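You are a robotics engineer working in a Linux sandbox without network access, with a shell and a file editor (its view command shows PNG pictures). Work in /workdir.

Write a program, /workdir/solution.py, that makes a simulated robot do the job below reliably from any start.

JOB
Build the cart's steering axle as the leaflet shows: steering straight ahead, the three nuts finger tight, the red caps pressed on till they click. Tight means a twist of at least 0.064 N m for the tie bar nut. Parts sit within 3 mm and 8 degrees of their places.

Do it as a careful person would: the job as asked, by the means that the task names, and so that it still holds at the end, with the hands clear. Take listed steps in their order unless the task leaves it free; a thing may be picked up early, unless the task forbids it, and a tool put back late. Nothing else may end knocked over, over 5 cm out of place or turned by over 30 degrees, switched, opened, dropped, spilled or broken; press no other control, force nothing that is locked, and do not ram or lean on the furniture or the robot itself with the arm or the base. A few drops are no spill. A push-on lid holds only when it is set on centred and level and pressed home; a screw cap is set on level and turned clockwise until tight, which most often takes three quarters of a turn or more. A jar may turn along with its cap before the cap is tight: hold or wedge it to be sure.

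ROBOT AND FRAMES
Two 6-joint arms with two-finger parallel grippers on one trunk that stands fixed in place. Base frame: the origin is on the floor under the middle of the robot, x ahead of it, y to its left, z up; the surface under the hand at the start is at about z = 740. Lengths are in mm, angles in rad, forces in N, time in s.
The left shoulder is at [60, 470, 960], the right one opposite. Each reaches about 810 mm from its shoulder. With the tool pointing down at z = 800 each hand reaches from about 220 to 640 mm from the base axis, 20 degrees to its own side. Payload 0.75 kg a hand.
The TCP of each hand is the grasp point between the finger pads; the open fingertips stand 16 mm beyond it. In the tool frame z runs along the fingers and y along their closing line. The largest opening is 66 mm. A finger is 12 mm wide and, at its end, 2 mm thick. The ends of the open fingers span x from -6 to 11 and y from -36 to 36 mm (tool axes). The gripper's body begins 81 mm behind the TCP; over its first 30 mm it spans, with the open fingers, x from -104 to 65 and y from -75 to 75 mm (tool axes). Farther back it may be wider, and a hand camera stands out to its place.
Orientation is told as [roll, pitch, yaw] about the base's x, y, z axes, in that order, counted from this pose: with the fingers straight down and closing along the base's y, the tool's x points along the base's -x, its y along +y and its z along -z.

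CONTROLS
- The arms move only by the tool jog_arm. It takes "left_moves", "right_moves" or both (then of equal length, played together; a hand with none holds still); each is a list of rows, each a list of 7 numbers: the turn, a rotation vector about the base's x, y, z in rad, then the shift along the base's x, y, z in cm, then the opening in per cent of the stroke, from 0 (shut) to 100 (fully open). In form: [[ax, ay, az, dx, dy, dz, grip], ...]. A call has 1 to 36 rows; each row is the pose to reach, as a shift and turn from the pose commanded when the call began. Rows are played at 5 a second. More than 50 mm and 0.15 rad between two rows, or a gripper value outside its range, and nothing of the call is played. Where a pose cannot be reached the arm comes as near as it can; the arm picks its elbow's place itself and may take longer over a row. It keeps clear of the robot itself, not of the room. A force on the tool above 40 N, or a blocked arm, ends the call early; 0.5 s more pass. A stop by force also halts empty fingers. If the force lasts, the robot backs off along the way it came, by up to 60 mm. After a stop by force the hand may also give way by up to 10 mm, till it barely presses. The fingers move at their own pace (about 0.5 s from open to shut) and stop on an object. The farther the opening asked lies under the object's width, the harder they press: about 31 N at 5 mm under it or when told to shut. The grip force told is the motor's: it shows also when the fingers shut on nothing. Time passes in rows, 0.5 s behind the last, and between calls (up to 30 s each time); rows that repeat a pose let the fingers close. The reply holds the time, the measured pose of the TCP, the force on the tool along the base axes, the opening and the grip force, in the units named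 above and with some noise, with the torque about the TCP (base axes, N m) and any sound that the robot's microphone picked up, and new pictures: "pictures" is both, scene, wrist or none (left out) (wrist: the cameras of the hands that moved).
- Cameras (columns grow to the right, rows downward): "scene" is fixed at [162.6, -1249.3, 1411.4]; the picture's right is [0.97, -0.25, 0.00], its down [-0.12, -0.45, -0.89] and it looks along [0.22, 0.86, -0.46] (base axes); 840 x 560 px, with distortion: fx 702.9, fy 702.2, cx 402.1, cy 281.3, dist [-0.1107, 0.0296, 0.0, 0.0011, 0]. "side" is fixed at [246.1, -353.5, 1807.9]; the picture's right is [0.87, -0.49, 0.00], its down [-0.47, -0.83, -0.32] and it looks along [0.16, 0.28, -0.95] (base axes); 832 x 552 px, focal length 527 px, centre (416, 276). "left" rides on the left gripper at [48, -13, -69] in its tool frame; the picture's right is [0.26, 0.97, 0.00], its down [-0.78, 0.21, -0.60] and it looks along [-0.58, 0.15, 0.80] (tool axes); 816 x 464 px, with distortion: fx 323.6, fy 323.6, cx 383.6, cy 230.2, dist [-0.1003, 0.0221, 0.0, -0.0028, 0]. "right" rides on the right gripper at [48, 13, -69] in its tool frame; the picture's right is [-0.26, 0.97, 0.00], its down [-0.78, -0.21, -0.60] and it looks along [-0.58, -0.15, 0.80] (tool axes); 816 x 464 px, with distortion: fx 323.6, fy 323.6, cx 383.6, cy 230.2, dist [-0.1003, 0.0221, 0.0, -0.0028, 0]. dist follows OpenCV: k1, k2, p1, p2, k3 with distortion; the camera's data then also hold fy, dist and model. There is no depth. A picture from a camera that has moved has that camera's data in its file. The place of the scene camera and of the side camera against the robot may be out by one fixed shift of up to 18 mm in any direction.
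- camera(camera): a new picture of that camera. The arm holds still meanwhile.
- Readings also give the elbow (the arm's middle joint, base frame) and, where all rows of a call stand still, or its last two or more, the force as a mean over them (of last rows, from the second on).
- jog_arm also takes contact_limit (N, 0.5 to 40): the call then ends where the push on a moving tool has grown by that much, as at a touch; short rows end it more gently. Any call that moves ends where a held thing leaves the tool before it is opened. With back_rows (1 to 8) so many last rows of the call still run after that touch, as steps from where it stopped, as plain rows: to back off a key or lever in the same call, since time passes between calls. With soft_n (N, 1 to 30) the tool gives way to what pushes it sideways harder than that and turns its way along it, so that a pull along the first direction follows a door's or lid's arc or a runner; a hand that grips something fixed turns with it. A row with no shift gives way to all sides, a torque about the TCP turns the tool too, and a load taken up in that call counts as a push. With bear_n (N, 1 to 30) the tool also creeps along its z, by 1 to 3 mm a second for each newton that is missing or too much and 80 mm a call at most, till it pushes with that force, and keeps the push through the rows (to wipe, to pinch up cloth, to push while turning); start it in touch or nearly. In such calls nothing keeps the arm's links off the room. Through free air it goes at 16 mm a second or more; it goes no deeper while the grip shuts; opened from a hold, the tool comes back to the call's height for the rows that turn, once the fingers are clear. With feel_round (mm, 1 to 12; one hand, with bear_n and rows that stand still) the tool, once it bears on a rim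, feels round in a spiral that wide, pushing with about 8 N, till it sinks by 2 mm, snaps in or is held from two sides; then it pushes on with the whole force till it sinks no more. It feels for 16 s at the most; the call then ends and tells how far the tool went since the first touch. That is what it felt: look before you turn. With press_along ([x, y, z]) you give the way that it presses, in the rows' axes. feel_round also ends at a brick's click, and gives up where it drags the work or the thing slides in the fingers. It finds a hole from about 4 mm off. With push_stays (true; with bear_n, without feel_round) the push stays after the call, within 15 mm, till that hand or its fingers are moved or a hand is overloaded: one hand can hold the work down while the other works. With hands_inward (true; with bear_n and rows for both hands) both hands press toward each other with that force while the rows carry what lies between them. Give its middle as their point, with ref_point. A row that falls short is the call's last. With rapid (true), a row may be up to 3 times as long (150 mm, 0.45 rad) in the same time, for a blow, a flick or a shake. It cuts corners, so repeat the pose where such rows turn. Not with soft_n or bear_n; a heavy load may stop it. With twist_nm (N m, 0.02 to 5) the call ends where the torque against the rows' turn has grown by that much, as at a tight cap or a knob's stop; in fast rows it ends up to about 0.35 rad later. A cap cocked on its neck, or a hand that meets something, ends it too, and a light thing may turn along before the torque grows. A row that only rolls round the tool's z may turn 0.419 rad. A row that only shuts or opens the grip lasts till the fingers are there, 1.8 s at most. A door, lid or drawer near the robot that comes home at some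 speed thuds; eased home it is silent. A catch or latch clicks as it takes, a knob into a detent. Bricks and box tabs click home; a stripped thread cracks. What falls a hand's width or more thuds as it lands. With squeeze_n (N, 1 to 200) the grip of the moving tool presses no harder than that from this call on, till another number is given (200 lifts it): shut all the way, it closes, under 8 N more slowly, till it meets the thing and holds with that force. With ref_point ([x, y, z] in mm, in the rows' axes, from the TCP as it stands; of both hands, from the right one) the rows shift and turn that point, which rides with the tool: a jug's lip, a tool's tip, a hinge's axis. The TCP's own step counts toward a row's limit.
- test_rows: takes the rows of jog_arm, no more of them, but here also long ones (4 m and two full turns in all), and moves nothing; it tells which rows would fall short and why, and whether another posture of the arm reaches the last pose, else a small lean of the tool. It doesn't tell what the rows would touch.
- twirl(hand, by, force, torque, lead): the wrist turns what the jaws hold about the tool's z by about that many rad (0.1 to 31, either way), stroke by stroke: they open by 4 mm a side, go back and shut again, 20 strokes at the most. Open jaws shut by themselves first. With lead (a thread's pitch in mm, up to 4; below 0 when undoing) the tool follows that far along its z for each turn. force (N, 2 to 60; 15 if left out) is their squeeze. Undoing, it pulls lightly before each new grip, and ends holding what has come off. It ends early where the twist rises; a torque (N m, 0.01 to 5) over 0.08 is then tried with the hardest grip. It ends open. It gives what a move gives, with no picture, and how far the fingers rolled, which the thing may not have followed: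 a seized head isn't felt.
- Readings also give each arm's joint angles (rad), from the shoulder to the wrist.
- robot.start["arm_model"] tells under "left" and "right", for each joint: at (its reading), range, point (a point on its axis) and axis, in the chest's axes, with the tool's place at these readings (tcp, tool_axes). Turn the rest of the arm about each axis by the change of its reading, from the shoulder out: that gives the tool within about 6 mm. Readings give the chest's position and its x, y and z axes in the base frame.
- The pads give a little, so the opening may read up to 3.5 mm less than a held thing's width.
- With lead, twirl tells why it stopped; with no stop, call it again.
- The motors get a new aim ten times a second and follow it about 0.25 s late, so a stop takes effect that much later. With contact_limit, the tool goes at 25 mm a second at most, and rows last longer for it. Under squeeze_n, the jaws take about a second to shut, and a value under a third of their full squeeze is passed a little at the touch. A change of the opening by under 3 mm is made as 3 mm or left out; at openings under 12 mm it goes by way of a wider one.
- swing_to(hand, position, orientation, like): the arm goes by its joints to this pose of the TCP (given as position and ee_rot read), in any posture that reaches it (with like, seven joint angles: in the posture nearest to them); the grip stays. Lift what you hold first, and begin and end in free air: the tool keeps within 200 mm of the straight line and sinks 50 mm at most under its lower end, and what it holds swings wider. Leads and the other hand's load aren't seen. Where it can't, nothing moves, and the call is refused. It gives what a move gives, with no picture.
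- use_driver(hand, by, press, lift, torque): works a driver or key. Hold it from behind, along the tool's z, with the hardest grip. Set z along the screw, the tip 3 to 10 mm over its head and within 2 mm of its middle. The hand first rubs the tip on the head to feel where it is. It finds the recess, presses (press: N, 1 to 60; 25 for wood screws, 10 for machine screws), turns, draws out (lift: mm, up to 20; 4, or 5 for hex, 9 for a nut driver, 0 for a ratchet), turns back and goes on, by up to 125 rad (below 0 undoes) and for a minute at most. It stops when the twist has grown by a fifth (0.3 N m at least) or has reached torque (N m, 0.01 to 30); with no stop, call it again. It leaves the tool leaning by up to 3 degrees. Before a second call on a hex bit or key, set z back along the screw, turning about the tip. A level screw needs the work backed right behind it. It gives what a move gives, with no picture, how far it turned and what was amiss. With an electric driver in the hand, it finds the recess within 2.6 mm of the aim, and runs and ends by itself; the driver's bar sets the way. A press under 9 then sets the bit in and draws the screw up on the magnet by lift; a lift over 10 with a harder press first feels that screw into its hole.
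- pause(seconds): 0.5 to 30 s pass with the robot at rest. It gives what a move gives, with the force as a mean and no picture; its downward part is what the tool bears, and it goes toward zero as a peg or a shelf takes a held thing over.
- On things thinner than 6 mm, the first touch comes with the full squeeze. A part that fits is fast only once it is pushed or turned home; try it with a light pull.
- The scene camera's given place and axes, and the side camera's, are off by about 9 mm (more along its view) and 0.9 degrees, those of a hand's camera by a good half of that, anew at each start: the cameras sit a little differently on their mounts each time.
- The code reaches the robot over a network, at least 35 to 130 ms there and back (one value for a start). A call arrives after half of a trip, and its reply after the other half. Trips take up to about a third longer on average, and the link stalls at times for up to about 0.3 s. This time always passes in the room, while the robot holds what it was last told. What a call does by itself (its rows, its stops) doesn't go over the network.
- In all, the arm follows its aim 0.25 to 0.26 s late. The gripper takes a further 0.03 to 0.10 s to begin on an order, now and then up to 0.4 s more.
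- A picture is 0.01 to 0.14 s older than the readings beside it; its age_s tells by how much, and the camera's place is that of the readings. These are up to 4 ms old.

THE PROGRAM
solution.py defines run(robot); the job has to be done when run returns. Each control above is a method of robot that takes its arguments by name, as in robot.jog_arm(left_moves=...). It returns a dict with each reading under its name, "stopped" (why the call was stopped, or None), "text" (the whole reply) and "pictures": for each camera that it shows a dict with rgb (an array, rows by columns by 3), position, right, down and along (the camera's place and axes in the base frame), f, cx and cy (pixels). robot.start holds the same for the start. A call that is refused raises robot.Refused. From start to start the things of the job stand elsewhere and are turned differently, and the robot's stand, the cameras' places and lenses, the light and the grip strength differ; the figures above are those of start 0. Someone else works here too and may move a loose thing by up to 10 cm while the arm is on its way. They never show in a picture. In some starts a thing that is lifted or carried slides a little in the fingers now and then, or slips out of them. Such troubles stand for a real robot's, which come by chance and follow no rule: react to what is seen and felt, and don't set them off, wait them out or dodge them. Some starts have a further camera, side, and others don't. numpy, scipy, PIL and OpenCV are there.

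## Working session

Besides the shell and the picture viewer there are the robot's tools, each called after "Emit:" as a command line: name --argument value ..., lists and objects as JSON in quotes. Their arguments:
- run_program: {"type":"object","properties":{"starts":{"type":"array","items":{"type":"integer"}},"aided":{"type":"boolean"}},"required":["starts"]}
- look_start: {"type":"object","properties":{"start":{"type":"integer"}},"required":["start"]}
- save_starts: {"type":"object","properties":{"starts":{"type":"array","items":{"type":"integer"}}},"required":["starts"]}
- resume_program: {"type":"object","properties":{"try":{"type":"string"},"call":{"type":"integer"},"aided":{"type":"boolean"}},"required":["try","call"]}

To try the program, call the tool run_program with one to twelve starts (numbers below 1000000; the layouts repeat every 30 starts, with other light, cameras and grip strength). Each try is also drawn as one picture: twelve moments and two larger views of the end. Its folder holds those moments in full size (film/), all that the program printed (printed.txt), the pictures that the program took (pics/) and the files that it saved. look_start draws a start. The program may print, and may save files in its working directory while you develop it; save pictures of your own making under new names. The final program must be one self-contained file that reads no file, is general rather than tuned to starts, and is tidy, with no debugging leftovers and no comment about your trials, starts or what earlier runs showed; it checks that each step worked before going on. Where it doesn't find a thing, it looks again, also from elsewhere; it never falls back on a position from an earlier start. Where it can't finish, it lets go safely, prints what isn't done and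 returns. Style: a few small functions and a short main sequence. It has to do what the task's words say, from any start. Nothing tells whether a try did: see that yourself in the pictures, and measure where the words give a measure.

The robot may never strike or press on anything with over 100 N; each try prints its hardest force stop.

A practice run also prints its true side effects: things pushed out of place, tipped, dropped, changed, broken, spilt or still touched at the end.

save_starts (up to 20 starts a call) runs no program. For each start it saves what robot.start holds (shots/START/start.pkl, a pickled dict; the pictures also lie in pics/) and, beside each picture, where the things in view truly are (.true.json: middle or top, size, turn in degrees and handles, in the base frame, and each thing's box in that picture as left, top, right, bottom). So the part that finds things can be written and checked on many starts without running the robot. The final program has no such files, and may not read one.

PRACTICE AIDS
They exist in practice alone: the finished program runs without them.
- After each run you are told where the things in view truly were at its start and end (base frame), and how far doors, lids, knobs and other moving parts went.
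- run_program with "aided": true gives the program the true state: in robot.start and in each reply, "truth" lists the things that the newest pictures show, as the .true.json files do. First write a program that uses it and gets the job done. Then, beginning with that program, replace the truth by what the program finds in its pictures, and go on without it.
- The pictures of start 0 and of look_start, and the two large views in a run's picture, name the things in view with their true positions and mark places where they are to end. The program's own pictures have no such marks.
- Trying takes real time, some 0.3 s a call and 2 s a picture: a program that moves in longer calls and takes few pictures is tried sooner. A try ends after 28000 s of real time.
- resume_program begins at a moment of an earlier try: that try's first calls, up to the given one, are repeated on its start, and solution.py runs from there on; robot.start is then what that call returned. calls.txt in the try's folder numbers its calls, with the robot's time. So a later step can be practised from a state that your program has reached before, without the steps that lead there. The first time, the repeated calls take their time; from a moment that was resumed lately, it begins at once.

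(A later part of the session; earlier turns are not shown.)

```bash
cd /workdir && cat src/g_moving.py src/h_planning.py
```

```text
# ---------------------------------------------------------------- moving about and looking

RAISE = np.array([0, -1.0, 0, 0, 1.0, 0])
PARKING = pose((250, 0, -10), DOWN)


def travel(bench, arm, goal, picture=False):
    """Takes the tool to a pose, over everything that stands between, once the other arm is out of the way."""
    for other in bench.arms:
        if other is not arm and not other.parked:
            park(bench, other)
    arm.aims.append(goal)
    hop(bench, arm, goal, picture)


def hop(bench, arm, goal, picture=False):
    relief, points = bench.relief(arm.load), arm.hand_points()
    way = np.linspace(arm.q, arm.joints(goal), 30)
    for lift in np.arange(0, 0.5, 0.02):
        if relief.clearance(carry(arm.tool(way + lift * RAISE), points), 9).min() > 16 and clears_deck(way + lift * RAISE).all():
            break
    if not arm.follow([way[0] + lift * RAISE, way[-1] + lift * RAISE, way[-1]] if lift else [way[-1]], picture=picture):
        raise Trouble(f'the {arm.hand} arm was stopped on its way')


def park(bench, arm):
    hop(bench, arm, shifted(PARKING, arm.shoulder))
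    arm.parked = True


def look_at(bench, arm, place, distance, earlier=(), floor=45):
    """A picture of a place, with the hand turned otherwise than at the earlier tool poses."""
    bearing = np.arctan2(*(place - arm.shoulder)[1::-1])
    angles = np.mgrid[bearing:bearing + 1, -0.6:0.31:0.15, -1.6:1.61:0.2].reshape(3, -1).T
    rotations = np.tile(Rotation.from_euler('ZYZ', angles).as_matrix() @ DOWN, (4, 1, 1))
    sights, further = rotations @ unit(np.array([-0.25, 0.1 * arm.side, 0.96])), np.repeat([1, 1.15, 1.35, 1.7], len(angles))
    tools = pose(place - sights * (distance * further)[:, None] - rotations @ arm.mount[:3, 3], rotations)
    cost = 4 * further + 2 * sights[:, 2] + 0.1 * norm(arm.joints(tools) - arm.q, axis=1) + arm.dislike(tools)
    for tool in earlier:
        apart = Rotation.from_matrix(rotations @ tool[:3, :3].T).magnitude()
        cost += np.exp(-apart / 0.5) + np.exp(-angle_between(sights, place - carry(tool, arm.mount[:3, 3])) / 0.3)
    clear = bench.relief(arm.load).clearance(carry(tools, arm.hand_points()), 18) > floor
    cost[~(clear & arm.reaches(tools))] = np.inf
    if np.isinf(cost.min()):
        raise Trouble(f'the {arm.hand} hand cannot look at {place.round()}')
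    travel(bench, arm, tools[cost.argmin()], picture=True)
    return arm.look()


def observe(bench, link, along=40, earlier=()):
    """Measures a link's angle from a picture of a place along its lever, and gives that picture."""
    place = carry(link.pose, X * along)
    view = look_at(bench, bench.nearest_arm(place), place, 170, [view.tool for view in earlier], 20)
    bench.track(view, link, 0.45)
    return view


def find_jig(bench, arm):
    """Places the arm against the jig by one view of the beam. Gives that view and what was known of the arm's errors before."""
    views = []
    for x, y in ((0, 0), (0, 40), (-60, 0), (60, 0), (0, -80), (0, 100)):
        arm.errors = arm.nominal.copy()
        views.append(look_at(bench, arm, np.array([x, y * arm.side, 0.0]), 320, [view.tool for view in views], 70))
        beam_pose = find_beam(views[-1])
        prior = arm.errors - np.r_[beam_pose[:3, 3], np.zeros(15)]
        arm.errors[:4] = *carry(inverse(beam_pose), arm.shoulder), -yaw_of(beam_pose)
        if fit_errors(arm, views[-1:], prior, (20, 12, 7, 4))[0] > 0.62:
            return views[-1], prior
    arm.errors = arm.nominal.copy()
    raise Trouble(f'the {arm.hand} camera does not find the beam')


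def calibrate(bench, arm):
    """Learns the arm's errors from views of the jig, which then go on over this arm's half of the table."""
    view, prior = find_jig(bench, arm)
    views = [view]
    for x, y, distance in SURVEY:
        place = np.array([x, y * arm.side, 0.0])
        views.append(look_at(bench, arm, place, distance, [view.tool for view in views if view.aims_near(place)]))
        fit_errors(arm, views, prior, (20, 12, 7, 4) if len(views) < 5 else (10, 5))
    if np.median(fit_errors(arm, views, prior, (3, 2.5))) < 0.4:
        raise Trouble(f"the {arm.hand} camera's pictures do not fit the jig")
    bench.views += views


SURVEY = [(0, 60, 280), (0, 100, 240), (40, 40, 260), (0, 130, 180), (0, 85, 180), (130, 150, 260), (-90, 160, 240), (-90, 180, 240),
          (140, 260, 260), (150, 400, 280), (120, 420, 280), (-60, 400, 260), (-60, 380, 260)]

# ---------------------------------------------------------------- planning grasps

PAD = np.array([3.4, 0, 13.0])
LEANS = np.arange(-24, 24) * np.pi / 24
YAWS = turn(Z * np.arange(8)[:, None] * np.pi / 4)
HOVER, ROOM, PLAY = 40.0, 12.0, 7.0
SPOTS = [np.array([x, y, 0.0]) for x in (-100, -72, 75, 105) for y in range(-360, 361, 40)]
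ANGLES = np.linspace(-1.1, 1.1, 11)
SWEEP = np.vstack([carry(pose(Y * y, turn(Z * angle)), kind.skin)[:, :2] for kind, y in zip(LINKS, PINS) for angle in ANGLES])


class Seat:
    """Where a part belongs on another, how far over that place it has to start, and how far over it it is let go."""

    def __init__(self, host, place, rise, drop=0):
        self.host, self.place, self.rise, self.drop = host, place, rise, drop

    @property
    def pose(self):
        return pose(carry(self.host.pose, self.place))

    @property
    def on_stud(self):
        return self.host.kind in LINKS and self.place[0] == LEVER


class Plan:
    """One carry: the hand, its poses at the grasp and at the release, the part's width and its pose at the release."""

    def __init__(self, cost, arm, tool, release=None, width=0, goal=None, final=False):
        self.cost, self.arm, self.tool, self.release = cost, arm, tool, release
        self.width, self.goal, self.final = width, goal, final


def cost_of(plan):
    return plan.cost


def links(bench):
    return [link for kind in LINKS for link in bench.of(kind)]


def swept(place, margin):
    """Whether the links come this near to a place as they swing."""
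    return norm(SWEEP - place[:2], axis=1).min() < margin


@functools.cache
def grasps(kind):
    """Tool poses in the part's frame for each grip and lean, with their widths and costs.

    A grip at no height is taken with the fingertips' lowest corners on the ground.
    """
    points, closings, widths, costs = (np.array(column, float) for column in zip(*kind.grips))
    ahead = unit(np.cross(closings, -Z))
    rotations = np.stack([ahead, closings, np.cross(ahead, closings)], -1)[:, None] @ turn(Y * LEANS[:, None])
    low = 3 * (LEANS / 0.25).clip(-1, 1)
    corners = np.c_[PAD[0] - low, 0 * low, FINGERTIPS[0, 2] + (5 - abs(low)) * np.tan(abs(LEANS).clip(0, 1))]
    pads = np.where(points[:, None, 2:] > 0, PAD, corners)
    return pose(points[:, None] - (rotations @ pads[..., None])[..., 0], rotations), widths, costs[:, None] + np.minimum(2 * LEANS ** 2, 1)


def access(arm, kind, T, relief, rise, room):
    """For each grasp on a part at this pose, its cost and the tool's pose, at the best of the part's turns."""
    own, widths, _ = grasps(kind)
    spins = pose(rotation=turn(Z * np.arange(kind.turns)[:, None] * 2 * np.pi / kind.turns))
    tools = (T @ spins)[:, None, None] @ own
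    costs = np.full(tools.shape[:3], np.inf)
    for grip, width in enumerate(widths):
        able = (tools[:, grip, :, 2, 2] < -0.55) & (abs(tools[:, grip, :, 2, 1]) < 0.45)
        if able.any():
            able[able] = arm.reaches(tools[:, grip][able]) & arm.reaches(shifted(tools[:, grip][able], Z * rise))
        if able.any():
            costs[:, grip][able] = hand_cost(arm, tools[:, grip][able], width + room, relief)
    best = costs.argmin(0)
    return costs.min(0), np.take_along_axis(tools, best[None, ..., None, None], 0)[0]


def hand_cost(arm, tools, width, relief):
    """How awkward these poses are for an open hand: leaning, stretched out, twisted, close to things or with a flat view."""
    points, q = carry(tools, hand_points(width)), arm.joints(tools)
    body = points[:, :len(BODY_SKIN)]
    cost = 6 * (1 + tools[:, 2, 2]) + 6 * tools[:, 2, 1] ** 2 + 0.1 * q[:, 5] ** 2 + 0.3 * q[:, 3] ** 2 + 3 * (0.85 - q[:, 2]).clip(0)
    cost += 0.5 * (unit(PAD - arm.mount[:3, 3]) @ tools[:, 2, :3].T).clip(None, -0.2) ** -2 - 0.5
    cost += 1.0 * (relief.clearance(points, 4.5) < -1) + 1.0 * (relief.clearance(body, 9) < 10) + arm.dislike(tools)
    return np.where((relief.clearance(points, 1.5) > -1) & (relief.clearance(body, 4.5) > 2), cost, np.inf)


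def pair(arm, part, pick, put, slips=(0,), final=False):
    """The best plan with one grasp for both ends, or with leans that differ by a few steps for a tilted release."""
    _, widths, costs = grasps(part.kind)
    totals = np.array([pick[0] + costs + np.roll(put[0], -slip, 1) + 0.4 * slip ** 2 for slip in slips])
    slip, grip, lean = np.unravel_index(totals.argmin(), totals.shape)
    tool, release = pick[1][grip, lean], put[1][grip, (lean + slips[slip]) % len(LEANS)]
    return Plan(totals.min(), arm, tool, release, widths[grip], release @ inverse(tool) @ part.pose, final)


def free_places(bench, part, toward, rotations):
    """The part's poses at free places on the board, those on its way toward a place first."""
    kind, relief = part.kind, bench.relief(part)
    spots = sorted(SPOTS, key=lambda spot: norm(spot - toward) + 0.6 * norm(spot - part.middle))
    poses = rested(kind, np.concatenate([posed(kind, spot, rotations) for spot in spots]), relief)
    points = carry(poses, kind.skin)
    return poses[(abs(relief.under(points, 18)) < 0.5).all(1) & (abs(relief.under(points)) < 0.5).all(1)]


def plan_carry(bench, part, seat, arms=None):
    """The best way to take a part to its seat, or else to a place on the board from which that is easier."""
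    kind, around, relief = part.kind, bench.relief(), bench.relief(part)
    picks = {arm: access(arm, kind, part.pose, around, HOVER, ROOM) for arm in arms or bench.arms}
    puts = {arm: access(arm, kind, shifted(seat.pose, Z * seat.drop), relief, seat.rise + 10, PLAY) for arm in bench.arms}
    for costs, _ in puts.values():
        costs += (300 if kind is NUT else 5 * (kind.turns > 1)) * LEANS ** 2
    best = min((pair(arm, part, picks[arm], puts[arm], final=True) for arm in picks), key=cost_of)
    if bench.covers(part, 7.5):
        return Plan(np.inf, best.arm, best.tool)
    if all(np.isinf(costs).all() for costs, _ in picks.values()):
        return min((plan_dislodging(bench, arm, part) for arm in picks), key=cost_of) if kind.turns > 1 else best
    if best.cost < 3.5 or kind is TIE_BAR:
        return best
    for rotations in [YAWS[:1] if kind.turns > 6 else YAWS] + [YAWS @ turn(Y * np.pi / 2)] * int(part.tilt > 1):
        relays = (plan_relay(part, stage, seat.drop, relief, picks, puts)
                  for stage in free_places(bench, part, seat.pose[:3, 3], rotations)[:160])
        best = min([best, *itertools.islice((plan for plan in relays if np.isfinite(plan.cost)), 12)], key=cost_of)
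        if np.isfinite(best.cost):
            break
    return best


def plan_relay(part, stage, drop, relief, picks, puts):
    """The best way to take a part to a pose on the board, with the cost of going on from there."""
    kind, slips = part.kind, range(-3, 4) if part.kind.turns > 1 else (0,)
    over = {arm: access(arm, kind, shifted(stage, Z * drop), relief, HOVER, ROOM) for arm in picks}
    plan = min((pair(arm, part, picks[arm], over[arm], slips) for arm in picks), key=cost_of)
    if np.isfinite(plan.cost):
        there = {arm: over[arm] if arm in over and not drop else access(arm, kind, stage, relief, HOVER, ROOM) for arm in puts}
        onward = min(pair(arm, part, there[arm], puts[arm]).cost for arm in puts)
        if stage[2, 2] < 0.5:
            upright = access(plan.arm, kind, pose(stage[:3, 3] * (1, 1, 0)), relief, HOVER, ROOM)
            onward = min(onward, 5 + pair(plan.arm, part, there[plan.arm], upright, slips).cost)
        plan.cost += 2 + onward
    return plan


def plan_dislodging(bench, arm, part):
    """The best way to take a part that no proper grip reaches, and to lay it on a free place near by."""
    rough, relief, best = Part(part.kind.rough, part.pose), bench.relief(), Plan(np.inf, arm, None)
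    pick = access(arm, rough.kind, part.pose, relief, HOVER, ROOM)
    if np.isfinite(pick[0]).any():
        for stage in free_places(bench, part, part.middle, YAWS[::2] @ part.pose[:3, :3])[:12]:
            best = min(best, pair(arm, rough, pick, access(arm, rough.kind, stage, relief, HOVER, ROOM)), key=cost_of)
    best.cost += 20
    return best


def grasp_cost(bench, part):
    if bench.covers(part, 7.5):
        return np.inf
    relief, costs = bench.relief(), grasps(part.kind)[2] + 3 * bench.covers(part, 15)
    return min((access(arm, part.kind, part.pose, relief, HOVER, ROOM)[0] + costs).min() for arm in bench.arms)


def plan_uncovering(bench, part):
    """The link that hinders the grasp on a part and an angle at which it does so least, if there is such a link."""
    if not swept(part.middle, 70):
        return None
    best, least = None, grasp_cost(bench, part) - 1.8
    for link in bench.of(YOKE) if bench.tied else [link for link in links(bench) if link.seat and norm(link.middle - part.middle) < 170]:
        for angle in ANGLES:
            change = abs(angle - yaw_of(link.pose))
            with bench.swung(link, angle):
                cost = grasp_cost(bench, part) + 0.3 * change
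            if cost < least and change > 0.1:
                best, least = (link, angle), cost
    return best


def plan_haul(bench, part, goal, relief):
    """The best way to hold a part by its handle, from where it is to a goal in a relief, with no need to unwind the wrist between."""
    handle, ends, plans = Part(part.kind.handle, part.pose), ((part.pose, bench.relief()), (goal, relief)), []
    for arm in bench.arms:
        pick, put = (access(arm, handle.kind, T, around, HOVER, ROOM) for T, around in ends)
        pick[0][abs(arm.joints(pick[1]) - arm.joints(put[1]))[..., 5] > np.pi] = np.inf
        plans.append(pair(arm, handle, pick, put))
    return min(plans, key=cost_of)


def plan_swing(bench, link, angle):
    """The best way to swing a link to an angle, or else part of the way. Gives the plan, the link to hold and its last angle."""
    options, way = [], angle - yaw_of(link.pose)
    for share in (1, 0.6, 0.3):
        for held in links(bench) if bench.tied else [link]:
            aim = yaw_of(held.pose) + share * way
            with bench.swung(held, aim):
                goal, relief = held.pose, bench.relief()
            plan = plan_haul(bench, held, goal, relief)
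            plan.cost += 2 * (held is not link) + 10 * (1 - share)
            options.append((plan, held, aim))
            if plan.cost < 4:
                return options[-1]
    return min(options, key=lambda option: option[0].cost)


def plan_touch(bench, place):
    """The best way to reach a place high on the axle: with the hand upright, and the arm bent enough to move finely."""
    plans, leans = [], np.arange(0, 0.7, 0.02)
    for arm in bench.arms:
        rotations = turn(Z * np.arctan2(*(place - arm.shoulder)[1::-1])) @ turn(-Y * leans[:, None]) @ DOWN
        tools = pose(place - rotations @ PAD, rotations)
        costs = leans + 0.5 * (0.9 - arm.joints(tools)[:, 2]).clip(0) + 10 * ~arm.reaches(shifted(tools, Z * 30))
        plans.append(Plan(costs.min(), arm, tools[costs.argmin()]))
    return min(plans, key=cost_of)


def handy_angle(bench, link):
    """The angle of a link at which a hand works well at its stud, with a liking for the angle that it has."""
    def cost(angle):
        place = link.pose[:3, 3] + turn(Z * angle) @ (LEVER, 0, 20)
        return plan_touch(bench, place).cost + 0.05 * (angle != now) + 0.03 * abs(angle) + 0.01 * abs(angle - now)
    now = yaw_of(link.pose)
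    return min([now, *ANGLES], key=cost)
```

```bash
cd /workdir && cat src/i_actions.py
```

```text
# ---------------------------------------------------------------- picking up and putting down

TABLE_GRID = np.mgrid[-170:231:25, -550:526:25].reshape(2, -1).T


def examine(bench, part, views, least=0.0):
    """Takes a part's pose from fresh views, or strikes it off the bench if they do not show it."""
    relief = bench.relief(part) if part.middle[2] > BEAM_TOP + 5 else bench.ground(part)
    T, score, _ = locate(part.kind, part.middle, 6 + part.kind.radius / 6, views, bench.scene(part), relief)
    say('examine', part.kind.name, round(score, 2), carry(T, part.kind.middle), 'moved', carry(T, part.kind.middle) - part.middle, 'tilt', round(np.degrees(angle_between(T[:3, 2], Z))))  # dev
    event('examine', part.kind, T, views, bench.parts, bench.parts.index(part))  # dev
    if score < (least if part.kind.turns > 1 else 0.3):
        bench.strike_off(part)
        raise Trouble(f'the {part.kind.name} is not where it was seen')
    part.pose = T


def look_closely(bench, part, least=0.0):
    arm, distance = bench.nearest_arm(part.middle), 150 + part.kind.radius
    first = look_at(bench, arm, part.middle, distance, floor=12)
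    examine(bench, part, [first, look_at(bench, arm, part.middle, distance, [first.tool] * 2, 12)], least)


def feasible(plan, part):
    if np.isinf(plan.cost):
        raise Trouble(f'no hand can take the {part.kind.name}')
    return plan


def approach(bench, part, seat):
    """Looks at a part from two sides, ending over it. Gives the plan to carry it."""
    plan = plan_carry(bench, part, seat)
    if np.isinf(plan.cost):
        try:
            look_closely(bench, part)
            plan = feasible(plan_carry(bench, part, seat), part)
        except Trouble:
            bench.strike_off(part)
            bench.avoided.append(part.middle)
            raise
    arm, hover = plan.arm, shifted(plan.tool, Z * HOVER)
    views = [look_at(bench, arm, part.middle, 125 + 0.6 * part.kind.radius, [hover] * 2, 12)]
    arm.width = min(STROKE, plan.width + 30)
    travel(bench, arm, hover, picture=True)
    examine(bench, part, views + [arm.look()])
    plan = feasible(plan_carry(bench, part, seat, [arm]), part)
    say('plan', arm.hand, round(plan.cost, 1), plan.final, plan.goal[:3, 3], 'tilt', round(np.degrees(angle_between(plan.tool[:3, 2], -Z))))  # dev
    return plan


def take_hold(bench, part, plan):
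    """Comes down on a part and shuts the fingers, which centre it between them."""
    arm, hover = plan.arm, shifted(plan.tool, Z * HOVER)
    arm.width = plan.width + ROOM
    if norm(gap(arm.tool(), hover) * (1, 1, 1, 60, 60, 60)) > 15:
        travel(bench, arm, hover)
    for height in (18, 8, 0):
        arm.slide(shifted(plan.tool, Z * height), touch=not height)
        if arm.touches and arm.tool()[2, 3] > plan.tool[2, 3] + height + 7:
            arm.rise(HOVER, touch=True)
            raise Trouble(f'a finger is held up over the {part.kind.name}')
    say('at grasp', gap(plan.tool, arm.tool()) * [1, 1, 1, 57, 57, 57])  # dev
    arm.trim(plan.tool, tolerance=1.8, tries=2)
    if not arm.touches and bench.relief(part).clearance(carry(plan.tool, hand_points(arm.width))) < 0.5:
        arm.slide(shifted(plan.tool, -3 * Z), touch=True)
    arm.grip(0)
    say('gripped', gap(plan.tool, arm.tool()) * [1, 1, 1, 57, 57, 57], arm.opening, 'of', plan.width)  # dev
    arm.load, arm.held = part, inverse(arm.tool()) @ part.pose
    arm.held[1, 3] = (inverse(plan.tool) @ part.pose)[1, 3] + np.median(arm.centres)


def pick_up(bench, part, plan):
    take_hold(bench, part, plan)
    if not plan.arm.holds(plan.width):
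        let_go(plan.arm, max(plan.width, plan.arm.opening), HOVER)
        bench.strike_off(part)
        raise Trouble(f'the fingers have missed the {part.kind.name}')
    plan.arm.slide(shifted(plan.tool, Z * HOVER), picture=True)
    check_hold(bench, plan.arm, plan.width)


def pose_in_hand(kind, T, view, scene):
    """A held part's pose and the share of its edges that fits. A round part may have slid or pivoted, and a link spun in its hub."""
    pad, best = view.tool @ pose(PAD), (T, -1)
    if kind.turns > 1:
        spread = [2, 0.6, 1.2, 0.02, 0.03, 0.02] if kind is NUT else [2, 1, 1.2, 0.02, 0.1, 0.02]
        pivots = (0,) if kind is NUT else (0, -0.3, 0.3, -0.6, 0.6)
        starts = [[pad @ nudge((x, 0, z, 0, pivot, 0)) @ inverse(pad) @ T for pivot in pivots]
                  for z in (0, 2.5, -2.5) for x in (0, -2.5, 2.5)]
    else:
        spread = [1.5, 1.2, 0.5, 0.02, 0.06, 0.06]
        starts = [[T @ pose(rotation=turn(Z * spin))] for spin in ((0, -0.15, 0.15, -0.3, 0.3) if kind in LINKS else (0,))]
    for group in starts:
        for start in group:
            found = refine(kind, start, [view], scene, spread, (14, 8, 4, 2.5), pad)
            best = found if found[1] > best[1] + 0.12 else best
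            if best[1] > 0.6:
                return best
        if best[1] > 0.45:
            break
    return best


def check_hold(bench, arm, width):
    """Makes sure that the part is in the hand, and measures how it lies there. Gives the share of its edges that fits."""
    view, kind = arm.look(), arm.load.kind
    if not arm.holds(width):
        raise Trouble(f'the {kind.name} is not between the fingers')
    T, share = pose_in_hand(kind, arm.carried, view, bench.scene())
    event('held', kind, T, [view], bench.parts, bench.parts.index(arm.load))  # dev
    held = inverse(arm.tool()) @ T
    say('in hand', round(share, 2), arm.opening, carry(held @ inverse(arm.held), PAD) - PAD, np.degrees(turn_of(held @ inverse(arm.held))))  # dev
    arm.held, arm.load.pose = held, T
    if share > 0.55 and kind.turns > 6:
        arm.centres.append(carry(held, kind.middle)[1])
    if share < 0.2 and kind.turns == 1:
        raise Trouble(f'the {kind.name} has turned between the fingers')
    return share


def let_go(arm, width, rise):
    """Takes the load off the arm's springs, opens the fingers and lifts the hand for a picture."""
    arm.slack = np.zeros(6)
    arm.follow([arm.q], touch=True)
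    if arm.load is not None:
        arm.load.pose, arm.load = arm.carried, None
    arm.grip(width + PLAY)
    arm.rise(rise, picture=True)


def lower(arm, goal, **options):
    """Moves the held part straight to a pose. Gives how far from it the part stays."""
    arm.slide(goal @ inverse(arm.held), **options)
    return arm.carried[:3, 3] - goal[:3, 3]


def set_down(bench, arm, goal, width):
    part, goal = arm.load, rested(arm.load.kind, goal, bench.relief())
    travel(bench, arm, shifted(goal, Z * 25) @ inverse(arm.held))
    lower(arm, shifted(goal, Z * 6))
    lower(arm, shifted(goal, -Z), touch=True)
    say('set down', gap(goal, arm.carried) * [1, 1, 1, 57, 57, 57])  # dev
    let_go(arm, width, HOVER)
    examine(bench, part, [arm.look()])


def take_stock(bench, kind, views, checked):
    """Looks for parts in these views, and then closely at the doubtful ones whose places have not been checked."""
    for part in bench.find(kind, views):
        if all(norm(part.middle - place) > 20 for place in checked) and bench.admit(part):
            checked.append(part.middle)
            with contextlib.suppress(Trouble):
                look_closely(bench, part, 0.2)


def least_seen(bench, views, aims):
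    """Where the table has been seen least from near by, away from earlier aims and best on the working arm's side."""
    places, scene = np.c_[TABLE_GRID, JIG_RELIEF.under(TABLE_GRID) + 5], bench.scene()
    seen = sum((view.shows(places, scene) & (norm(places - view.eye, axis=1) < 340) for view in views), np.zeros(len(places)))
    worth = np.exp(-(norm(places[:, None] - places, axis=2) / 90) ** 2) @ np.exp(-seen)
    for aim in aims:
        worth *= 1 - 0.7 * np.exp(-(norm(places - aim, axis=1) / 90) ** 2)
    return places[np.argmax(worth * [0.5 if bench.nearest_arm(place).parked else 1 for place in places])]


def seek(bench, kind):
    """Looks for a missing part, first round where the last one went missing and then wherever the table has been seen least."""
    views, bench.views, checked = bench.views, [], []
    aims = [] if views else [bench.lost] * 2
    for rank in range(16):
        aims += [least_seen(bench, views, aims)] if rank == len(aims) else []
        place = aims[rank]
        for distance in (260, 150) if rank == 1 else (220, 220):
            with contextlib.suppress(Trouble):
                earlier = [view.tool for view in views if view.aims_near(place)]
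                views.append(look_at(bench, bench.nearest_arm(place), place, distance, earlier, 25))
        say('seek', kind.name, place.round())  # dev
        take_stock(bench, kind, views[-4:], checked)
        if kind not in bench.missing():
            return
    bench.avoided = []
    if not bench.loose(kind):
        raise Trouble(f'no {kind.name} is to be found')


def lift_clear(arm):
    """Lifts what a hand holds over the pins by short steps, and eases the grip if it is jammed."""
    for _ in range(10):
        low = arm.tool()[2, 3]
        arm.rise(12 if arm.opening > EMPTY else 40, touch=True)
        if arm.tool()[2, 3] < low + 3:
            arm.grip(0, squeeze_n=3)
        elif arm.carried[2, 3] > PIN_TOP + 8:
            break
    arm.grip(0, squeeze_n=200, pictures='wrist')


def recover(bench, seat=None):
    """After trouble: lays down what a hand still holds, and strikes off what it has lost, unless that is in its seat."""
    for arm in bench.arms:
        part = arm.load
        if part is not None:
            part.pose = arm.carried
            lift_clear(arm)
            if arm.opening > EMPTY:
                lay_aside(bench, arm)
                continue
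            arm.load = None
            if seat and norm((part.pose - seat.pose)[:2, 3]) < 15:
                check_seat(bench, arm, part, seat)
            else:
                bench.strike_off(part)


def lay_aside(bench, arm):
    """Sets the held part down on a free place. A washer is let go at a slant, so that it cannot stay on its edge."""
    part = arm.load
    rotation = arm.tool()[:3, :3] @ turn((X + Y) * 0.28 * (part.kind is WASHER)) @ arm.held[:3, :3]
    poses = pose(BAR_RESTS) if part.kind is TIE_BAR else free_places(bench, part, part.middle, YAWS @ rotation)[:200]
    tools = shifted(poses, Z * 8) @ inverse(arm.held)
    costs = hand_cost(arm, tools, arm.opening + PLAY, bench.relief()).clip(0, 100)
    for ends in (shifted(tools, -8 * Z), shifted(tools, Z * HOVER)):
        costs += 200 * ~arm.reaches(ends) + 20 * norm((arm.tool(arm.joints(ends)) - ends)[:, :3, 3], axis=1)
    set_down(bench, arm, poses[costs.argmin()], max(arm.opening, 20))


# ---------------------------------------------------------------- fitting parts

def likeliest(tried):
    """The offset from the sighted place at which a pin most likely is, given those at which it was not."""
    offsets = np.mgrid[-4:4.1:0.25, -4:4.1:0.25, 0:1].reshape(3, -1).T
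    odds = np.exp(-(norm(offsets, axis=1) / 2.6) ** 2)
    for offset in tried:
        odds *= 1 - 0.6 * np.exp(-(norm((offsets - offset)[:, :2], axis=1) / 1.8) ** 2)
    return offsets[odds.argmax()]


def line_up(bench, plan, seat, aside):
    """Looks at the held part and its host, and holds it just over its pin. Gives its pose in the seat as the camera sees that."""
    arm = plan.arm
    lower(arm, pose(seat.pose[:3, 3] + aside + Z * (seat.rise + (28 if seat.on_stud else 8)), plan.goal[:3, :3]), picture=True)
    check_hold(bench, arm, plan.width)
    if angle_between(arm.held[2, :3], plan.release[:3, 2] @ plan.goal[:3, :3]) > 0.45:
        raise Trouble(f'the {arm.load.kind.name} has turned between the fingers')
    goal = pose(bench.sight(arm.look(), seat), plan.goal[:3, :3])
    for height in (9, 3.5) if seat.on_stud else (3.5,):
        lower(arm, shifted(goal, aside + Z * (seat.rise + height)))
    arm.trim(shifted(goal, aside + Z * (seat.rise + 3)), arm.held, 0.8)
    say('lined up', aside[:2], gap(goal, arm.carried) * [1, 1, 1, 57, 57, 57])  # dev
    return goal


def offers(bench, plan, seat, depth):
    """Lowers the held part on its pin again and again, round about the sighted place. Yields its pose in the seat and its offset."""
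    arm, tried = plan.arm, []
    travel(bench, arm, shifted(plan.goal, Z * (seat.rise + (40 if seat.on_stud else 20))) @ inverse(arm.held))
    for _ in range(3 if arm.load.kind is TIE_BAR else 6):
        aside = likeliest(tried)
        goal = line_up(bench, plan, seat, aside)
        tried.append((arm.carried - goal)[:3, 3])
        aim, thin = shifted(goal, aside + Z * (seat.rise - depth)), arm.load.kind is WASHER
        left = lower(arm, aim, touch=True, picture=thin)[2]
        if 3.8 < left < 6 < seat.rise:
            say('half in', gap(goal, arm.carried) * [1, 1, 1, 57, 57, 57], arm.reply[arm.hand + '_force'])  # dev
            lower(arm, shifted(aim, -aside / 2 - 5 * Z), touch=True, picture=thin)
        say('threading', gap(goal, arm.carried) * [1, 1, 1, 57, 57, 57], 'rise', seat.rise, arm.reply[arm.hand + '_force'])  # dev
        fits = not thin or check_hold(bench, arm, plan.width) > 0.3 and arm.load.tilt < 0.3
        reached = (arm.carried - goal)[:3, 3]
        if fits:
            yield goal, reached
        tried.append(reached)
        arm.rise(14)
    raise Trouble(f'the {arm.load.kind.name} does not go on its pin')


def started(bench, plan, seat):
    """Offers the held part till it goes farther down its pin than the hand gives under the push. Gives its pose in the seat."""
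    return next(goal for goal, offset in offers(bench, plan, seat, 8)
                if offset[2] + max(plan.arm.push - 2.5, 0) / 6 < seat.rise - 4.2 and norm(offset[:2]) < 4.5)


def slide_down(arm, goal):
    """Takes a part that is started on its pin down to its seat, pushing harder and rocking it where it binds."""
    stalls = 0
    while stalls < 6:
        *aside, start = (arm.carried - goal)[:3, 3]
        if norm(aside) > 7.5 and arm.load.kind is not TIE_BAR:
            raise Trouble(f'the {arm.load.kind.name} has slid off its pin')
        if start < (2.5 if stalls < 2 else 5):
            return
        over, rock = max(start - 16, -2.5 - 2 * min(stalls, 3)), turn(Z * 1.9 * stalls) @ X * 0.025 * (stalls > 1)
        left = over + lower(arm, pose(goal[:3, 3] + Z * over, turn(rock) @ goal[:3, :3]), touch=True)[2]
        say('down', stalls, gap(goal, arm.carried) * [1, 1, 1, 57, 57, 57], arm.reply[arm.hand + '_force'])  # dev
        stalls += left > start - 4
    raise Trouble(f'the {arm.load.kind.name} sticks on its pin')


def facing(view, place, asides, heights):
    """A grid of points on the upright plane through a place that faces a camera."""
    side = unit(np.cross(place - view.eye, Z))
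    return place + np.array([[Z * height + side * aside for aside in asides] for height in heights])


def seat_score(bench, part, view):
    """How well a picture agrees with a part lying in its seat."""
    shift, scene = bench.track(view, part if part.kind in LINKS else part.seat.host, 0.3), bench.scene(part)
    if part.kind is NUT:
        beside = facing(view, carry(part.seat.host.pose, (LEVER, 0, NUT_START - 1)) + shift, (-5.8, -5, 5, 5.8), (-3, -1, 1, 3))
        say('seat nut', view.share(beside, 'brass'))  # dev
        return view.share(beside, 'brass') - 0.3
    height, reaches = (1, (5, 3, 2)) if part.kind is WASHER else (4, (12, 6, 3, 2))
    T, share = refine(part.kind, shifted(part.pose, shift), [view], scene, [0.5, 0.5, height, 0.01, 0.01, 0.01], reaches, part.seat.pose)
    overlap, area = agreement(part.kind, T[None], [Patch(view, part.middle, part.kind.radius + 15, scene)])[:, 0]
    say('seat', part.kind.name, round(overlap / max(area, 1), 2), round(share, 2), T[:3, 3] - shift - part.seat.pose[:3, 3])  # dev
    event('seat', part.kind, T, [view], bench.parts, bench.parts.index(part))  # dev
    return min(overlap / max(area, 1), 4 * share - 1.25)


def check_seat(bench, arm, part, seat):
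    """Makes sure, from several sides if need be, that a part that has left the hand lies in its seat and not on top of its pin."""
    part.pose, part.seat = pose(seat.pose[:3, 3], righting(part.pose[:3, 2]) @ part.pose[:3, :3]), seat
    views = [arm.look()]
    scores = [seat_score(bench, part, views[-1])]
    for distance in (190, 150, 230):
        if max(scores) < 0.1:
            views.append(look_at(bench, arm, part.middle, distance + 0.5 * part.kind.radius, [view.tool for view in views], 20))
            scores.append(seat_score(bench, part, views[-1]))
    if max(scores) < -0.2:
        part.pose, part.seat = shifted(part.pose, Z * seat.rise), None
        examine(bench, part, views[-3:])
        if norm((part.pose - seat.pose)[:3, 3]) > 3:
            raise Trouble(f'the {part.kind.name} is not in its seat')
        part.seat = seat


def leave_in_seat(bench, plan, seat, goal):
    arm, part = plan.arm, plan.arm.load
    slide_down(arm, shifted(goal, Z * seat.drop))
    let_go(arm, plan.width, max(seat.rise + 10, HOVER))
    check_seat(bench, arm, part, seat)


def slide_on(bench, plan, seat):
    """Slides the held part down its pin or stud."""
    leave_in_seat(bench, plan, seat, started(bench, plan, seat))


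def slide_bar_on(bench, plan, seat):
    """Lowers the tie bar on the studs. While an end stays on top of its stud, the bar is twisted and draws the other links to and fro."""
    angle = np.mean([yaw_of(link.pose) for link in links(bench)])
    goal = started(bench, plan, Seat(bench.beam, seat.host.pose[:3, 3] + turn(Z * angle) @ seat.place, seat.rise))
    for swing, twist in [(0, 0), *((0.045 * swing, 0.017 * twist) for twist in (0, 1, -1) for swing in (1, -1, 0)), (0.09, 0), (-0.09, 0)]:
        there = shifted(goal, (turn(Z * (angle + swing)) - turn(Z * angle)) @ X * LEVER) @ pose(rotation=turn(Z * twist))
        if plan.arm.carried[2, 3] < there[2, 3] + 9 and (swing or twist):
            lower(plan.arm, shifted(there, Z * 11.5), touch=True)
        miss = lower(plan.arm, shifted(there, Z * 2), touch=True)
        say('bar', swing, twist, gap(there, plan.arm.carried) * [1, 1, 1, 57, 57, 57], plan.arm.reply[plan.arm.hand + '_force'])  # dev
        if miss[2] < 3.9:
            return leave_in_seat(bench, plan, seat, there)
    raise Trouble('the tie bar does not go on all three studs')


def passes_bar(bench, link):
    """Looks whether a link's stud stands out of the tie bar, with no spacer to be seen round its foot."""
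    views = []
    for _ in range(3):
        views.append(observe(bench, link, LEVER, views))
        place = carry(link.pose, (LEVER, 0, 18)) + bench.track(views[-1], link)
        stud, foot = facing(views[-1], place, (-2.5, -1, 1, 2.5), (3, 5, 7, 9)), place + [np.c_[circle(0, 0, 7), np.zeros(32)]]
        say('passes', link.kind.name, views[-1].share(stud, 'brass', 'white'), views[-1].share(foot, 'blue'))  # dev
        if views[-1].share(stud, 'brass', 'white') > 0.4 and views[-1].share(foot, 'blue') < 0.2:
            return True
    return False


def draw_bar(bench, bar, cost):
    """Draws the tie bar along its rests, if that lowers a cost by much."""
    def total(T):
        lying, bar.pose = bar.pose, T
        after, bar.pose = cost(), lying
        return after + (0 if T is lying else 2 + plan_haul(bench, bar, T, relief).cost / 4)
    relief = bench.relief(bar)
    goal = min([bar.pose, *pose(BAR_RESTS[1:])], key=total) if abs(bar.pose[2, 3] - BAR_RESTS[0, 2]) < 4 else bar.pose
    if goal is not bar.pose:
        arm = plan_haul(bench, bar, goal, relief).arm
        examine(bench, bar, [look_at(bench, arm, carry(bar.pose, Y * 70 * arm.side), 230)])
        plan = feasible(plan_haul(bench, bar, goal, relief), bar)
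        take_hold(bench, bar, plan)
        plan.arm.slide(plan.release)
        plan.arm.trim(plan.release, tolerance=12)
        let_go(plan.arm, plan.width + 5, HOVER)
        bar.pose = goal


def move_aside(bench, part):
    """Takes a loose part to a place on the board where the links do not come, away from the table's edge."""
    for _ in range(3):
        spots = [T[:3, 3] for T in free_places(bench, part, part.middle * Y + 300 * X, YAWS[:1]) if not swept(T[:3, 3], 45)]
        seat = min((Seat(bench.beam, spot, HOVER) for spot in spots[:4]), key=lambda seat: plan_carry(bench, part, seat).cost, default=None)
        if seat is None or not swept(part.middle, 25 if part.kind is DRAWBAR_PIN else 40):
            return
        plan = approach(bench, part, seat)
        pick_up(bench, part, plan)
        set_down(bench, plan.arm, plan.release @ plan.arm.held, plan.width)


def uncover(bench, part, seat):
    """Moves the tie bar or a link off a part that it hides from the fingers. If the seat swings too, the part is brought into the open."""
    for bar in bench.loose(TIE_BAR) if np.isinf(grasp_cost(bench, part)) else []:
        draw_bar(bench, bar, lambda: grasp_cost(bench, part))
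    swing = plan_uncovering(bench, part)
    if swing:
        say('uncover', part.kind.name, part.middle, swing[0].kind.name, swing[1])  # dev
        stands_at(bench, *swing, 0.1)
        if swing[0] is seat.host or bench.tied:
            move_aside(bench, part)
            raise Trouble(f'the {part.kind.name} lay under the steering')


def fit(bench, kind, seat, method=slide_on):
    """Fetches a part of this kind, by way of the board if need be, and fits it. Gives the part in the seat."""
    recover(bench, seat)
    for _ in range(8):
        if bench.occupant(kind, seat):
            return bench.occupant(kind, seat)
        mark(bench, kind.name)  # dev
        if kind in bench.missing():
            seek(bench, kind)
        perched = [part for part in bench.loose(kind) if norm((part.pose - seat.pose)[:3, 3] - Z * seat.rise) < 9]
        part = min(perched or bench.loose(kind), key=lambda part: plan_carry(bench, part, seat).cost)
        if kind is TIE_BAR:
            draw_bar(bench, part, lambda: plan_carry(bench, part, seat).cost)
        elif kind.turns > 1 and not perched:
            uncover(bench, part, seat)
        plan = approach(bench, part, seat)
        pick_up(bench, part, plan)
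        if plan.final:
            plan.goal = shifted(plan.goal, -Z * seat.drop)
            method(bench, plan, seat)
        else:
            set_down(bench, plan.arm, plan.release @ plan.arm.held, plan.width)
    raise Trouble(f'the {kind.name} has not come to its seat')
```

```bash
cd /workdir && cat src/j_fastening.py; cat tools/hooks.py; cat tools/watchdog.txt
```

```text
# ---------------------------------------------------------------- caps, nuts and steering

PITCH, SIXTH, ROLL, TWIST = 1.25, np.pi / 3, 2.62, 0.13
NUT_START, NUT_HOME, NUT_ROOM = 27.3, 20.0, 30.0
NUT_POINT = np.array([2.5, 0, PAD[2]])


def press_home(bench, cap):
    """Presses a cap with the shut fingertips, ever harder, till it clicks."""
    plan = plan_touch(bench, carry(cap.pose, Z * CAP.height))
    arm, tool = plan.arm, plan.tool
    tips = FINGERTIPS @ tool[:3, :3].T
    touching = pose(carry(cap.pose, Z * CAP.height) - np.average(tips, 0, np.exp(-2 * tips[:, 2])), tool[:3, :3])
    for forces in ((14, 22, 29), (20, 29, 30)):
        arm.width = 0
        travel(bench, arm, shifted(touching, Z * 20), picture=True)
        seen = shifted(touching, bench.track(arm.look(), bench.beam))
        arm.slide(shifted(seen, Z * 5))
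        arm.trim(shifted(seen, Z * 4), tolerance=1.5)
        for force in forces:
            off = gap(seen, arm.tool())
            if not arm.clicked and norm(off[:2]) < 9 and off[2] > -4:
                arm.bear(force)
                say('bear', force, gap(seen, arm.tool()) * [1, 1, 1, 57, 57, 57], arm.reply[arm.hand + '_force'], arm.clicked)  # dev
        arm.rise(50, touch=True)
        arm.anchor()
        if arm.clicked:
            return
    check_seat(bench, arm, cap, cap.seat)
    raise Trouble('a red cap does not click')


def fit_cap(bench, seat):
    cap = fit(bench, CAP, seat)
    if not cap.fast and not any(arm.clicked for arm in bench.arms):
        press_home(bench, cap)
    cap.fast = True
    for arm in bench.arms:
        arm.clicked = False


def bites(arm):
    """Turns a nut that is held on its stud. Tells whether a light pull shows that the thread has taken."""
    if arm.q[5] > 0.6:
        arm.roll(-arm.q[5])
    arm.roll(ROLL - arm.q[5], -Z)
    low = arm.tool()
    for height in (10, 15):
        arm.slide(shifted(low, Z * height), touch=True)
        say('pull', height, gap(low, arm.tool())[:3], arm.reply[arm.hand + '_force'], arm.opening)  # dev
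        risen = arm.tool()[2, 3] - low[2, 3]
        if risen < height - 4 and arm.push < -4:
            return arm.slide(low, touch=True)
        if risen > 7.5:
            break
    return False


def start_nut(bench, plan, seat):
    arm, nut = plan.arm, plan.arm.load
    next(goal for goal, _ in offers(bench, plan, seat, 6) if bites(arm))
    let_go(arm, NUT_ROOM - PLAY, HOVER)
    check_seat(bench, arm, nut, seat)


def take_nut(bench, arm, nut, tool, higher):
    """Rolls the open hand back by whole flats of the nut, and shuts it on the nut, clear of the washer. Tells whether it has it."""
    start = arm.q[5] - (arm.q[5] + ROLL + 0.2) // SIXTH * SIXTH
    arm.roll(start - arm.q[5], pictures='wrist')
    link, height = nut.seat.host, max(nut.seat.place[2] + 2, NUT_HOME + 4.5) + higher
    shift = bench.track(arm.look(), link, 0.45)
    goal = pose(carry(link.pose, (LEVER, 0, height)) + shift, tool[:3, :3] @ turn(Z * (start - arm.joints(tool)[5])))
    arm.slide(goal @ pose(-NUT_POINT))
    arm.trim(goal, pose(NUT_POINT), 1.5, 6)
    arm.grip(0)
    say('nut taken', gap(goal, arm.tool() @ pose(NUT_POINT)) * [1, 1, 1, 57, 57, 57], 'opening', arm.opening, 'height', round(nut.seat.place[2] - NUT_HOME, 1))  # dev
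    return on_nut(arm)


def on_nut(arm):
    return 11 < arm.opening < 15.5


def stroke(arm, nut, angle, proof):
    """Turns the held nut on, and draws its stud toward the steering angle meanwhile. Tells whether the twist stopped it."""
    start, height, link = arm.q[5], nut.seat.place[2], nut.seat.host
    by, step = (1.8, 0.08) if proof else (ROLL - start, 0.4 if height > NUT_HOME + 1.6 else 0.16)
    draw = link.pose[:3, 1] * np.clip(LEVER * (angle - yaw_of(link.pose)), -4, 4) * (not proof)
    orbit = arm.tool()[:3, :3] @ (turn(Z * by) @ NUT_POINT - NUT_POINT)
    free = arm.roll(by, draw - orbit - Z * by * PITCH / (2 * np.pi), step, twist_nm=TWIST)
    nut.seat.place = (LEVER, 0, max(height - (arm.q[5] - start) * PITCH / (2 * np.pi), NUT_HOME))
    say('stroke', proof, round(arm.q[5] - start, 2), free, arm.opening, arm.reply[arm.hand + '_force'], arm.reply[arm.hand + '_torque'], nut_truth(arm))  # dev
    return not free and on_nut(arm)


def tighten(bench, nut, angle):
    """Runs a nut down by strokes of the wrist, till the twist stops a stroke and then a slow one with a new grip."""
    plan = plan_touch(bench, carry(nut.seat.host.pose, (LEVER, 0, NUT_HOME)))
    arm, tool = plan.arm, plan.tool
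    arm.width, stopped, higher, misses = NUT_ROOM, False, 0.0, 0
    say('tighten', arm.hand, 'lean', round(np.degrees(angle_between(tool[:3, 2], -Z))), 'bend', arm.joints(tool)[2].round(2))  # dev
    travel(bench, arm, shifted(tool, Z * 25))
    for _ in range(22):
        if take_nut(bench, arm, nut, tool, higher):
            proof, misses = stopped, 0
            stopped = stroke(arm, nut, angle, proof)
            nut.fast = bool(proof and stopped and nut.seat.place[2] < NUT_HOME + 2.5)
        else:
            higher, misses = np.clip(higher + (1.5 if arm.opening > 13 else -1.5), -3, 4.5), misses + 1
        arm.grip(NUT_ROOM)
        arm.rise(HOVER if nut.fast else 12, picture=nut.fast)
        if nut.fast:
            bench.track(arm.look(), nut.seat.host, 0.3)
            return
        if misses > 3:
            look_at(bench, arm, nut.middle, 150, floor=20)
            check_seat(bench, arm, nut, nut.seat)
            raise Trouble('the fingers do not find the nut')
    raise Trouble('the nut does not get tight')


def fit_nut(bench, seat):
    nut = fit_on_stud(bench, NUT, seat, start_nut)
    if not nut.fast:
        mark(bench, 'tighten')  # dev
        tighten(bench, nut, handy_angle(bench, seat.host))


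def fit_on_stud(bench, kind, seat, method=slide_on):
    """Swings a link to where its stud is handy, and fits a part on that."""
    recover(bench, seat)
    angle, link = handy_angle(bench, seat.host), bench.of(YOKE)[0] if bench.tied else seat.host
    if abs(angle - yaw_of(seat.host.pose)) > 0.15 and not bench.occupant(kind, seat):
        stands_at(bench, link, angle, 0.1)
    return fit(bench, kind, seat, method)


def steer(bench, plan, link, angle, tolerance):
    """Swings a link to an angle by its handle, watching it, as the arm may give way before the link does."""
    arm, aim, way = feasible(plan, link).arm, yaw_of(link.pose), np.sign(angle - yaw_of(link.pose))
    take_hold(bench, link, plan)
    own, arm.load = inverse(arm.held), None
    for _ in range(30):
        left = way * (angle - yaw_of(link.pose))
        if left < tolerance / 2 or not arm.holds(plan.width) or abs(aim - yaw_of(link.pose)) > 0.5:
            break
        step = way * np.clip(left - 0.03 * (left > 0.1), 0.015, 0.3)
        aim += step
        bench.swing(link, yaw_of(link.pose) + step)
        goal = pose(link.pose[:3, 3] + turn(Z * aim) @ own[:3, 3], link.pose[:3, :3] @ own[:3, :3])
        arm.follow([arm.joints(goal)], picture=True, touch=True)
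        bench.track(arm.look(), link, 0.3)
        say('steer', round(np.degrees(aim), 1), arm.reply[arm.hand + '_force'], arm.opening)  # dev
    let_go(arm, plan.width + 5, HOVER)


def stands_at(bench, link, angle, tolerance):
    """Looks whether a link stands at an angle, and steers it there if it does not."""
    observe(bench, link)
    stands = abs(yaw_of(link.pose) - angle) < tolerance
    for _ in range(0 if stands else 3):
        steer(bench, *plan_swing(bench, link, angle), tolerance)
        if abs(yaw_of(link.pose) - angle) < 0.2:
            break
    return stands


def set_steering(bench, angle, tolerance):
    """Sets the steering to an angle, till all three links are seen to stand so."""
    mark(bench, 'set_steering')  # dev
    for slack in np.linspace(1, 1.8, 6):
        if all([stands_at(bench, bench.of(kind)[0], angle, tolerance * slack) for kind in (YOKE, RIGHT_KNUCKLE, LEFT_KNUCKLE)]):
            return
    raise Stuck('the steering does not stay where it is set')

# ================= development hooks =================
import pickle as _pk, io as _io, base64 as _b64, zlib as _zl, time as _tm, traceback as _tb
np.set_printoptions(precision=2, suppress=True, linewidth=200)
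LOG = dict(views=[], calls=[], events=[])
CALLS = [CALL0]
class Counted:
    def __init__(s, r): s._r = r; s.start = r.start; s.Refused = r.Refused
    def __getattr__(s, n):
        f = getattr(s._r, n)
        def g(**k):
            o = f(**k); CALLS[0] += 1
            LOG['calls'].append((CALLS[0], n, k, {a: b for a, b in o.items() if a not in ('pictures',)}))
            if o.get('stopped') or any('out of reach' in a for a in o): say('CALL', n, o.get('stopped'), [a for a in o if 'out of reach' in a])
            for a in o:
                if not a.startswith(('left_', 'right_', 'left j', 'right j', 'chest', 'time_s', 'stopped', 'text', 'pictures', 'stops so far', 'truth', 'right joints allow', 'left joints allow')): say('KEY', a, o[a])
            return o
        return g
def say(*a): print(f'[{CALLS[0]} {LOG["calls"][-1][3]["time_s"] if LOG["calls"] else 0:.0f}s]', *a, flush=True)
_look0 = Arm.look
def _look(s):
    v = _look0(s); v.call, v.hand = CALLS[0], s.hand; LOG['views'].append(dumps(v)); return v
Arm.look = _look
KINDS = {k.name: k for k in list(globals().values()) if isinstance(k, Kind)}
def _new(name): return object.__new__(globals()[name])
class _P(_pk.Pickler):
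    def __init__(s, f, light): super().__init__(f); s.light = light
    def persistent_id(s, o):
        if o is _new: return ('new',)
        if isinstance(o, Kind): return ('kind', o.name)
        if isinstance(o, Counted): return ('robot',)
        if isinstance(o, View): return ('view', {k: v for k, v in o.__dict__.items() if k not in ('rgb', 'smooth', 'linear', 'fingers', 'glitter')})
    def reducer_override(s, o):
        for c, drop in ((Arm, ('robot', 'reply')), (Part, ()), (Seat, ()), (Bench, ('views',))):
            if isinstance(o, c): return _new, (c.__name__,), {k: v for k, v in o.__dict__.items() if k not in drop}
        return NotImplemented
Part.seat = None
Part.fast = False
def nut_truth(arm): return [(t['name'][-6:], t['centre'], t['yaw'], t['tilt']) for t in arm.reply.get('truth', []) if 'nut' in t['name'] and t['centre'][2] > 790]
Arm.lead = -SAG
Arm.clicked = False
Arm.shunned = ()
Arm.aims = []
Bench.avoided = []
Bench.misfits = 0
def dumps(o):
    f = _io.BytesIO(); _P(f, True).dump(o); return f.getvalue()
def loads(b, robot=None, folder=None):
    class U(_pk.Unpickler):
        def persistent_load(s, p):
            if p[0] == 'kind': return KINDS[p[1]]
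            if p[0] == 'robot': return robot
            if p[0] == 'new': return _new
            o = object.__new__(dict(view=View, arm=Arm, part=Part, bench=Bench)[p[0]]); o.__dict__.update(p[1])
            if p[0] == 'arm':
                o.robot, o.load = robot, None
                if robot: o.read(robot.start)
            if p[0] == 'bench':
                o.views = []; o.beam = Part(BEAM, np.eye(4)); o.lost = np.zeros(3)
                for a, i in zip(o.arms, o.load): a.load = None if i is None else o.parts[i]
            if p[0] == 'view':
                o.signals = {}; o.fingers = [(FINGERS[side], o.tool @ pose(Y * side * o.opening / 2)) for side in FINGERS]
                o.__class__ = LazyView; o.folder = folder
            return o
    o = U(_io.BytesIO(b)).load()
    if isinstance(o, Bench):
        o.views = []
        for a in o.arms:
            a.robot = robot
            if robot: a.read(robot.start)
    return o
class LazyView(View):
    def __getattr__(s, n):
        if n not in ('rgb', 'smooth'): raise AttributeError(n)
        s.rgb = cv2.imread(picfile(s.folder, s.call, s.hand))[..., ::-1].copy(); s.smooth = cv2.GaussianBlur(s.rgb, (0, 0), 0.9)
        return s.__dict__[n]
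def mark(bench, name):
    say('MARK', name); open(f'state_{CALLS[0]:04d}.pkl', 'wb').write(dumps(bench))
def event(*a): LOG['events'].append(dumps((CALLS[0], *a)))
def resumed(robot):
    b = loads(_zl.decompress(_b64.b64decode(STATE)), robot)
    if 'fixup' in globals(): fixup(b)
    return b
_inner_run = run
def run(robot):
    try: _inner_run(Counted(robot))
    except BaseException: _tb.print_exc()
    finally: open('log.pkl', 'wb').write(dumps(LOG))

import threading as _th, os as _os, sys as _sys, time as _time, ctypes as _ct
_plain_run = run
def run(robot, limit=LIMIT_S):
    main = _th.get_ident(); done = _th.Event()
    def dog():
        if not done.wait(limit):
            print('WATCHDOG', flush=True)
            _ct.pythonapi.PyThreadState_SetAsyncExc(_ct.c_ulong(main), _ct.py_object(KeyboardInterrupt))
            if not done.wait(90): _os._exit(3)
    _th.Thread(target=dog, daemon=True).start()
    t = _time.time()
    try: _plain_run(robot)
    finally:
        done.set(); print('real s', round(_time.time() - t), 'cpu s', round(_time.process_time()))
```

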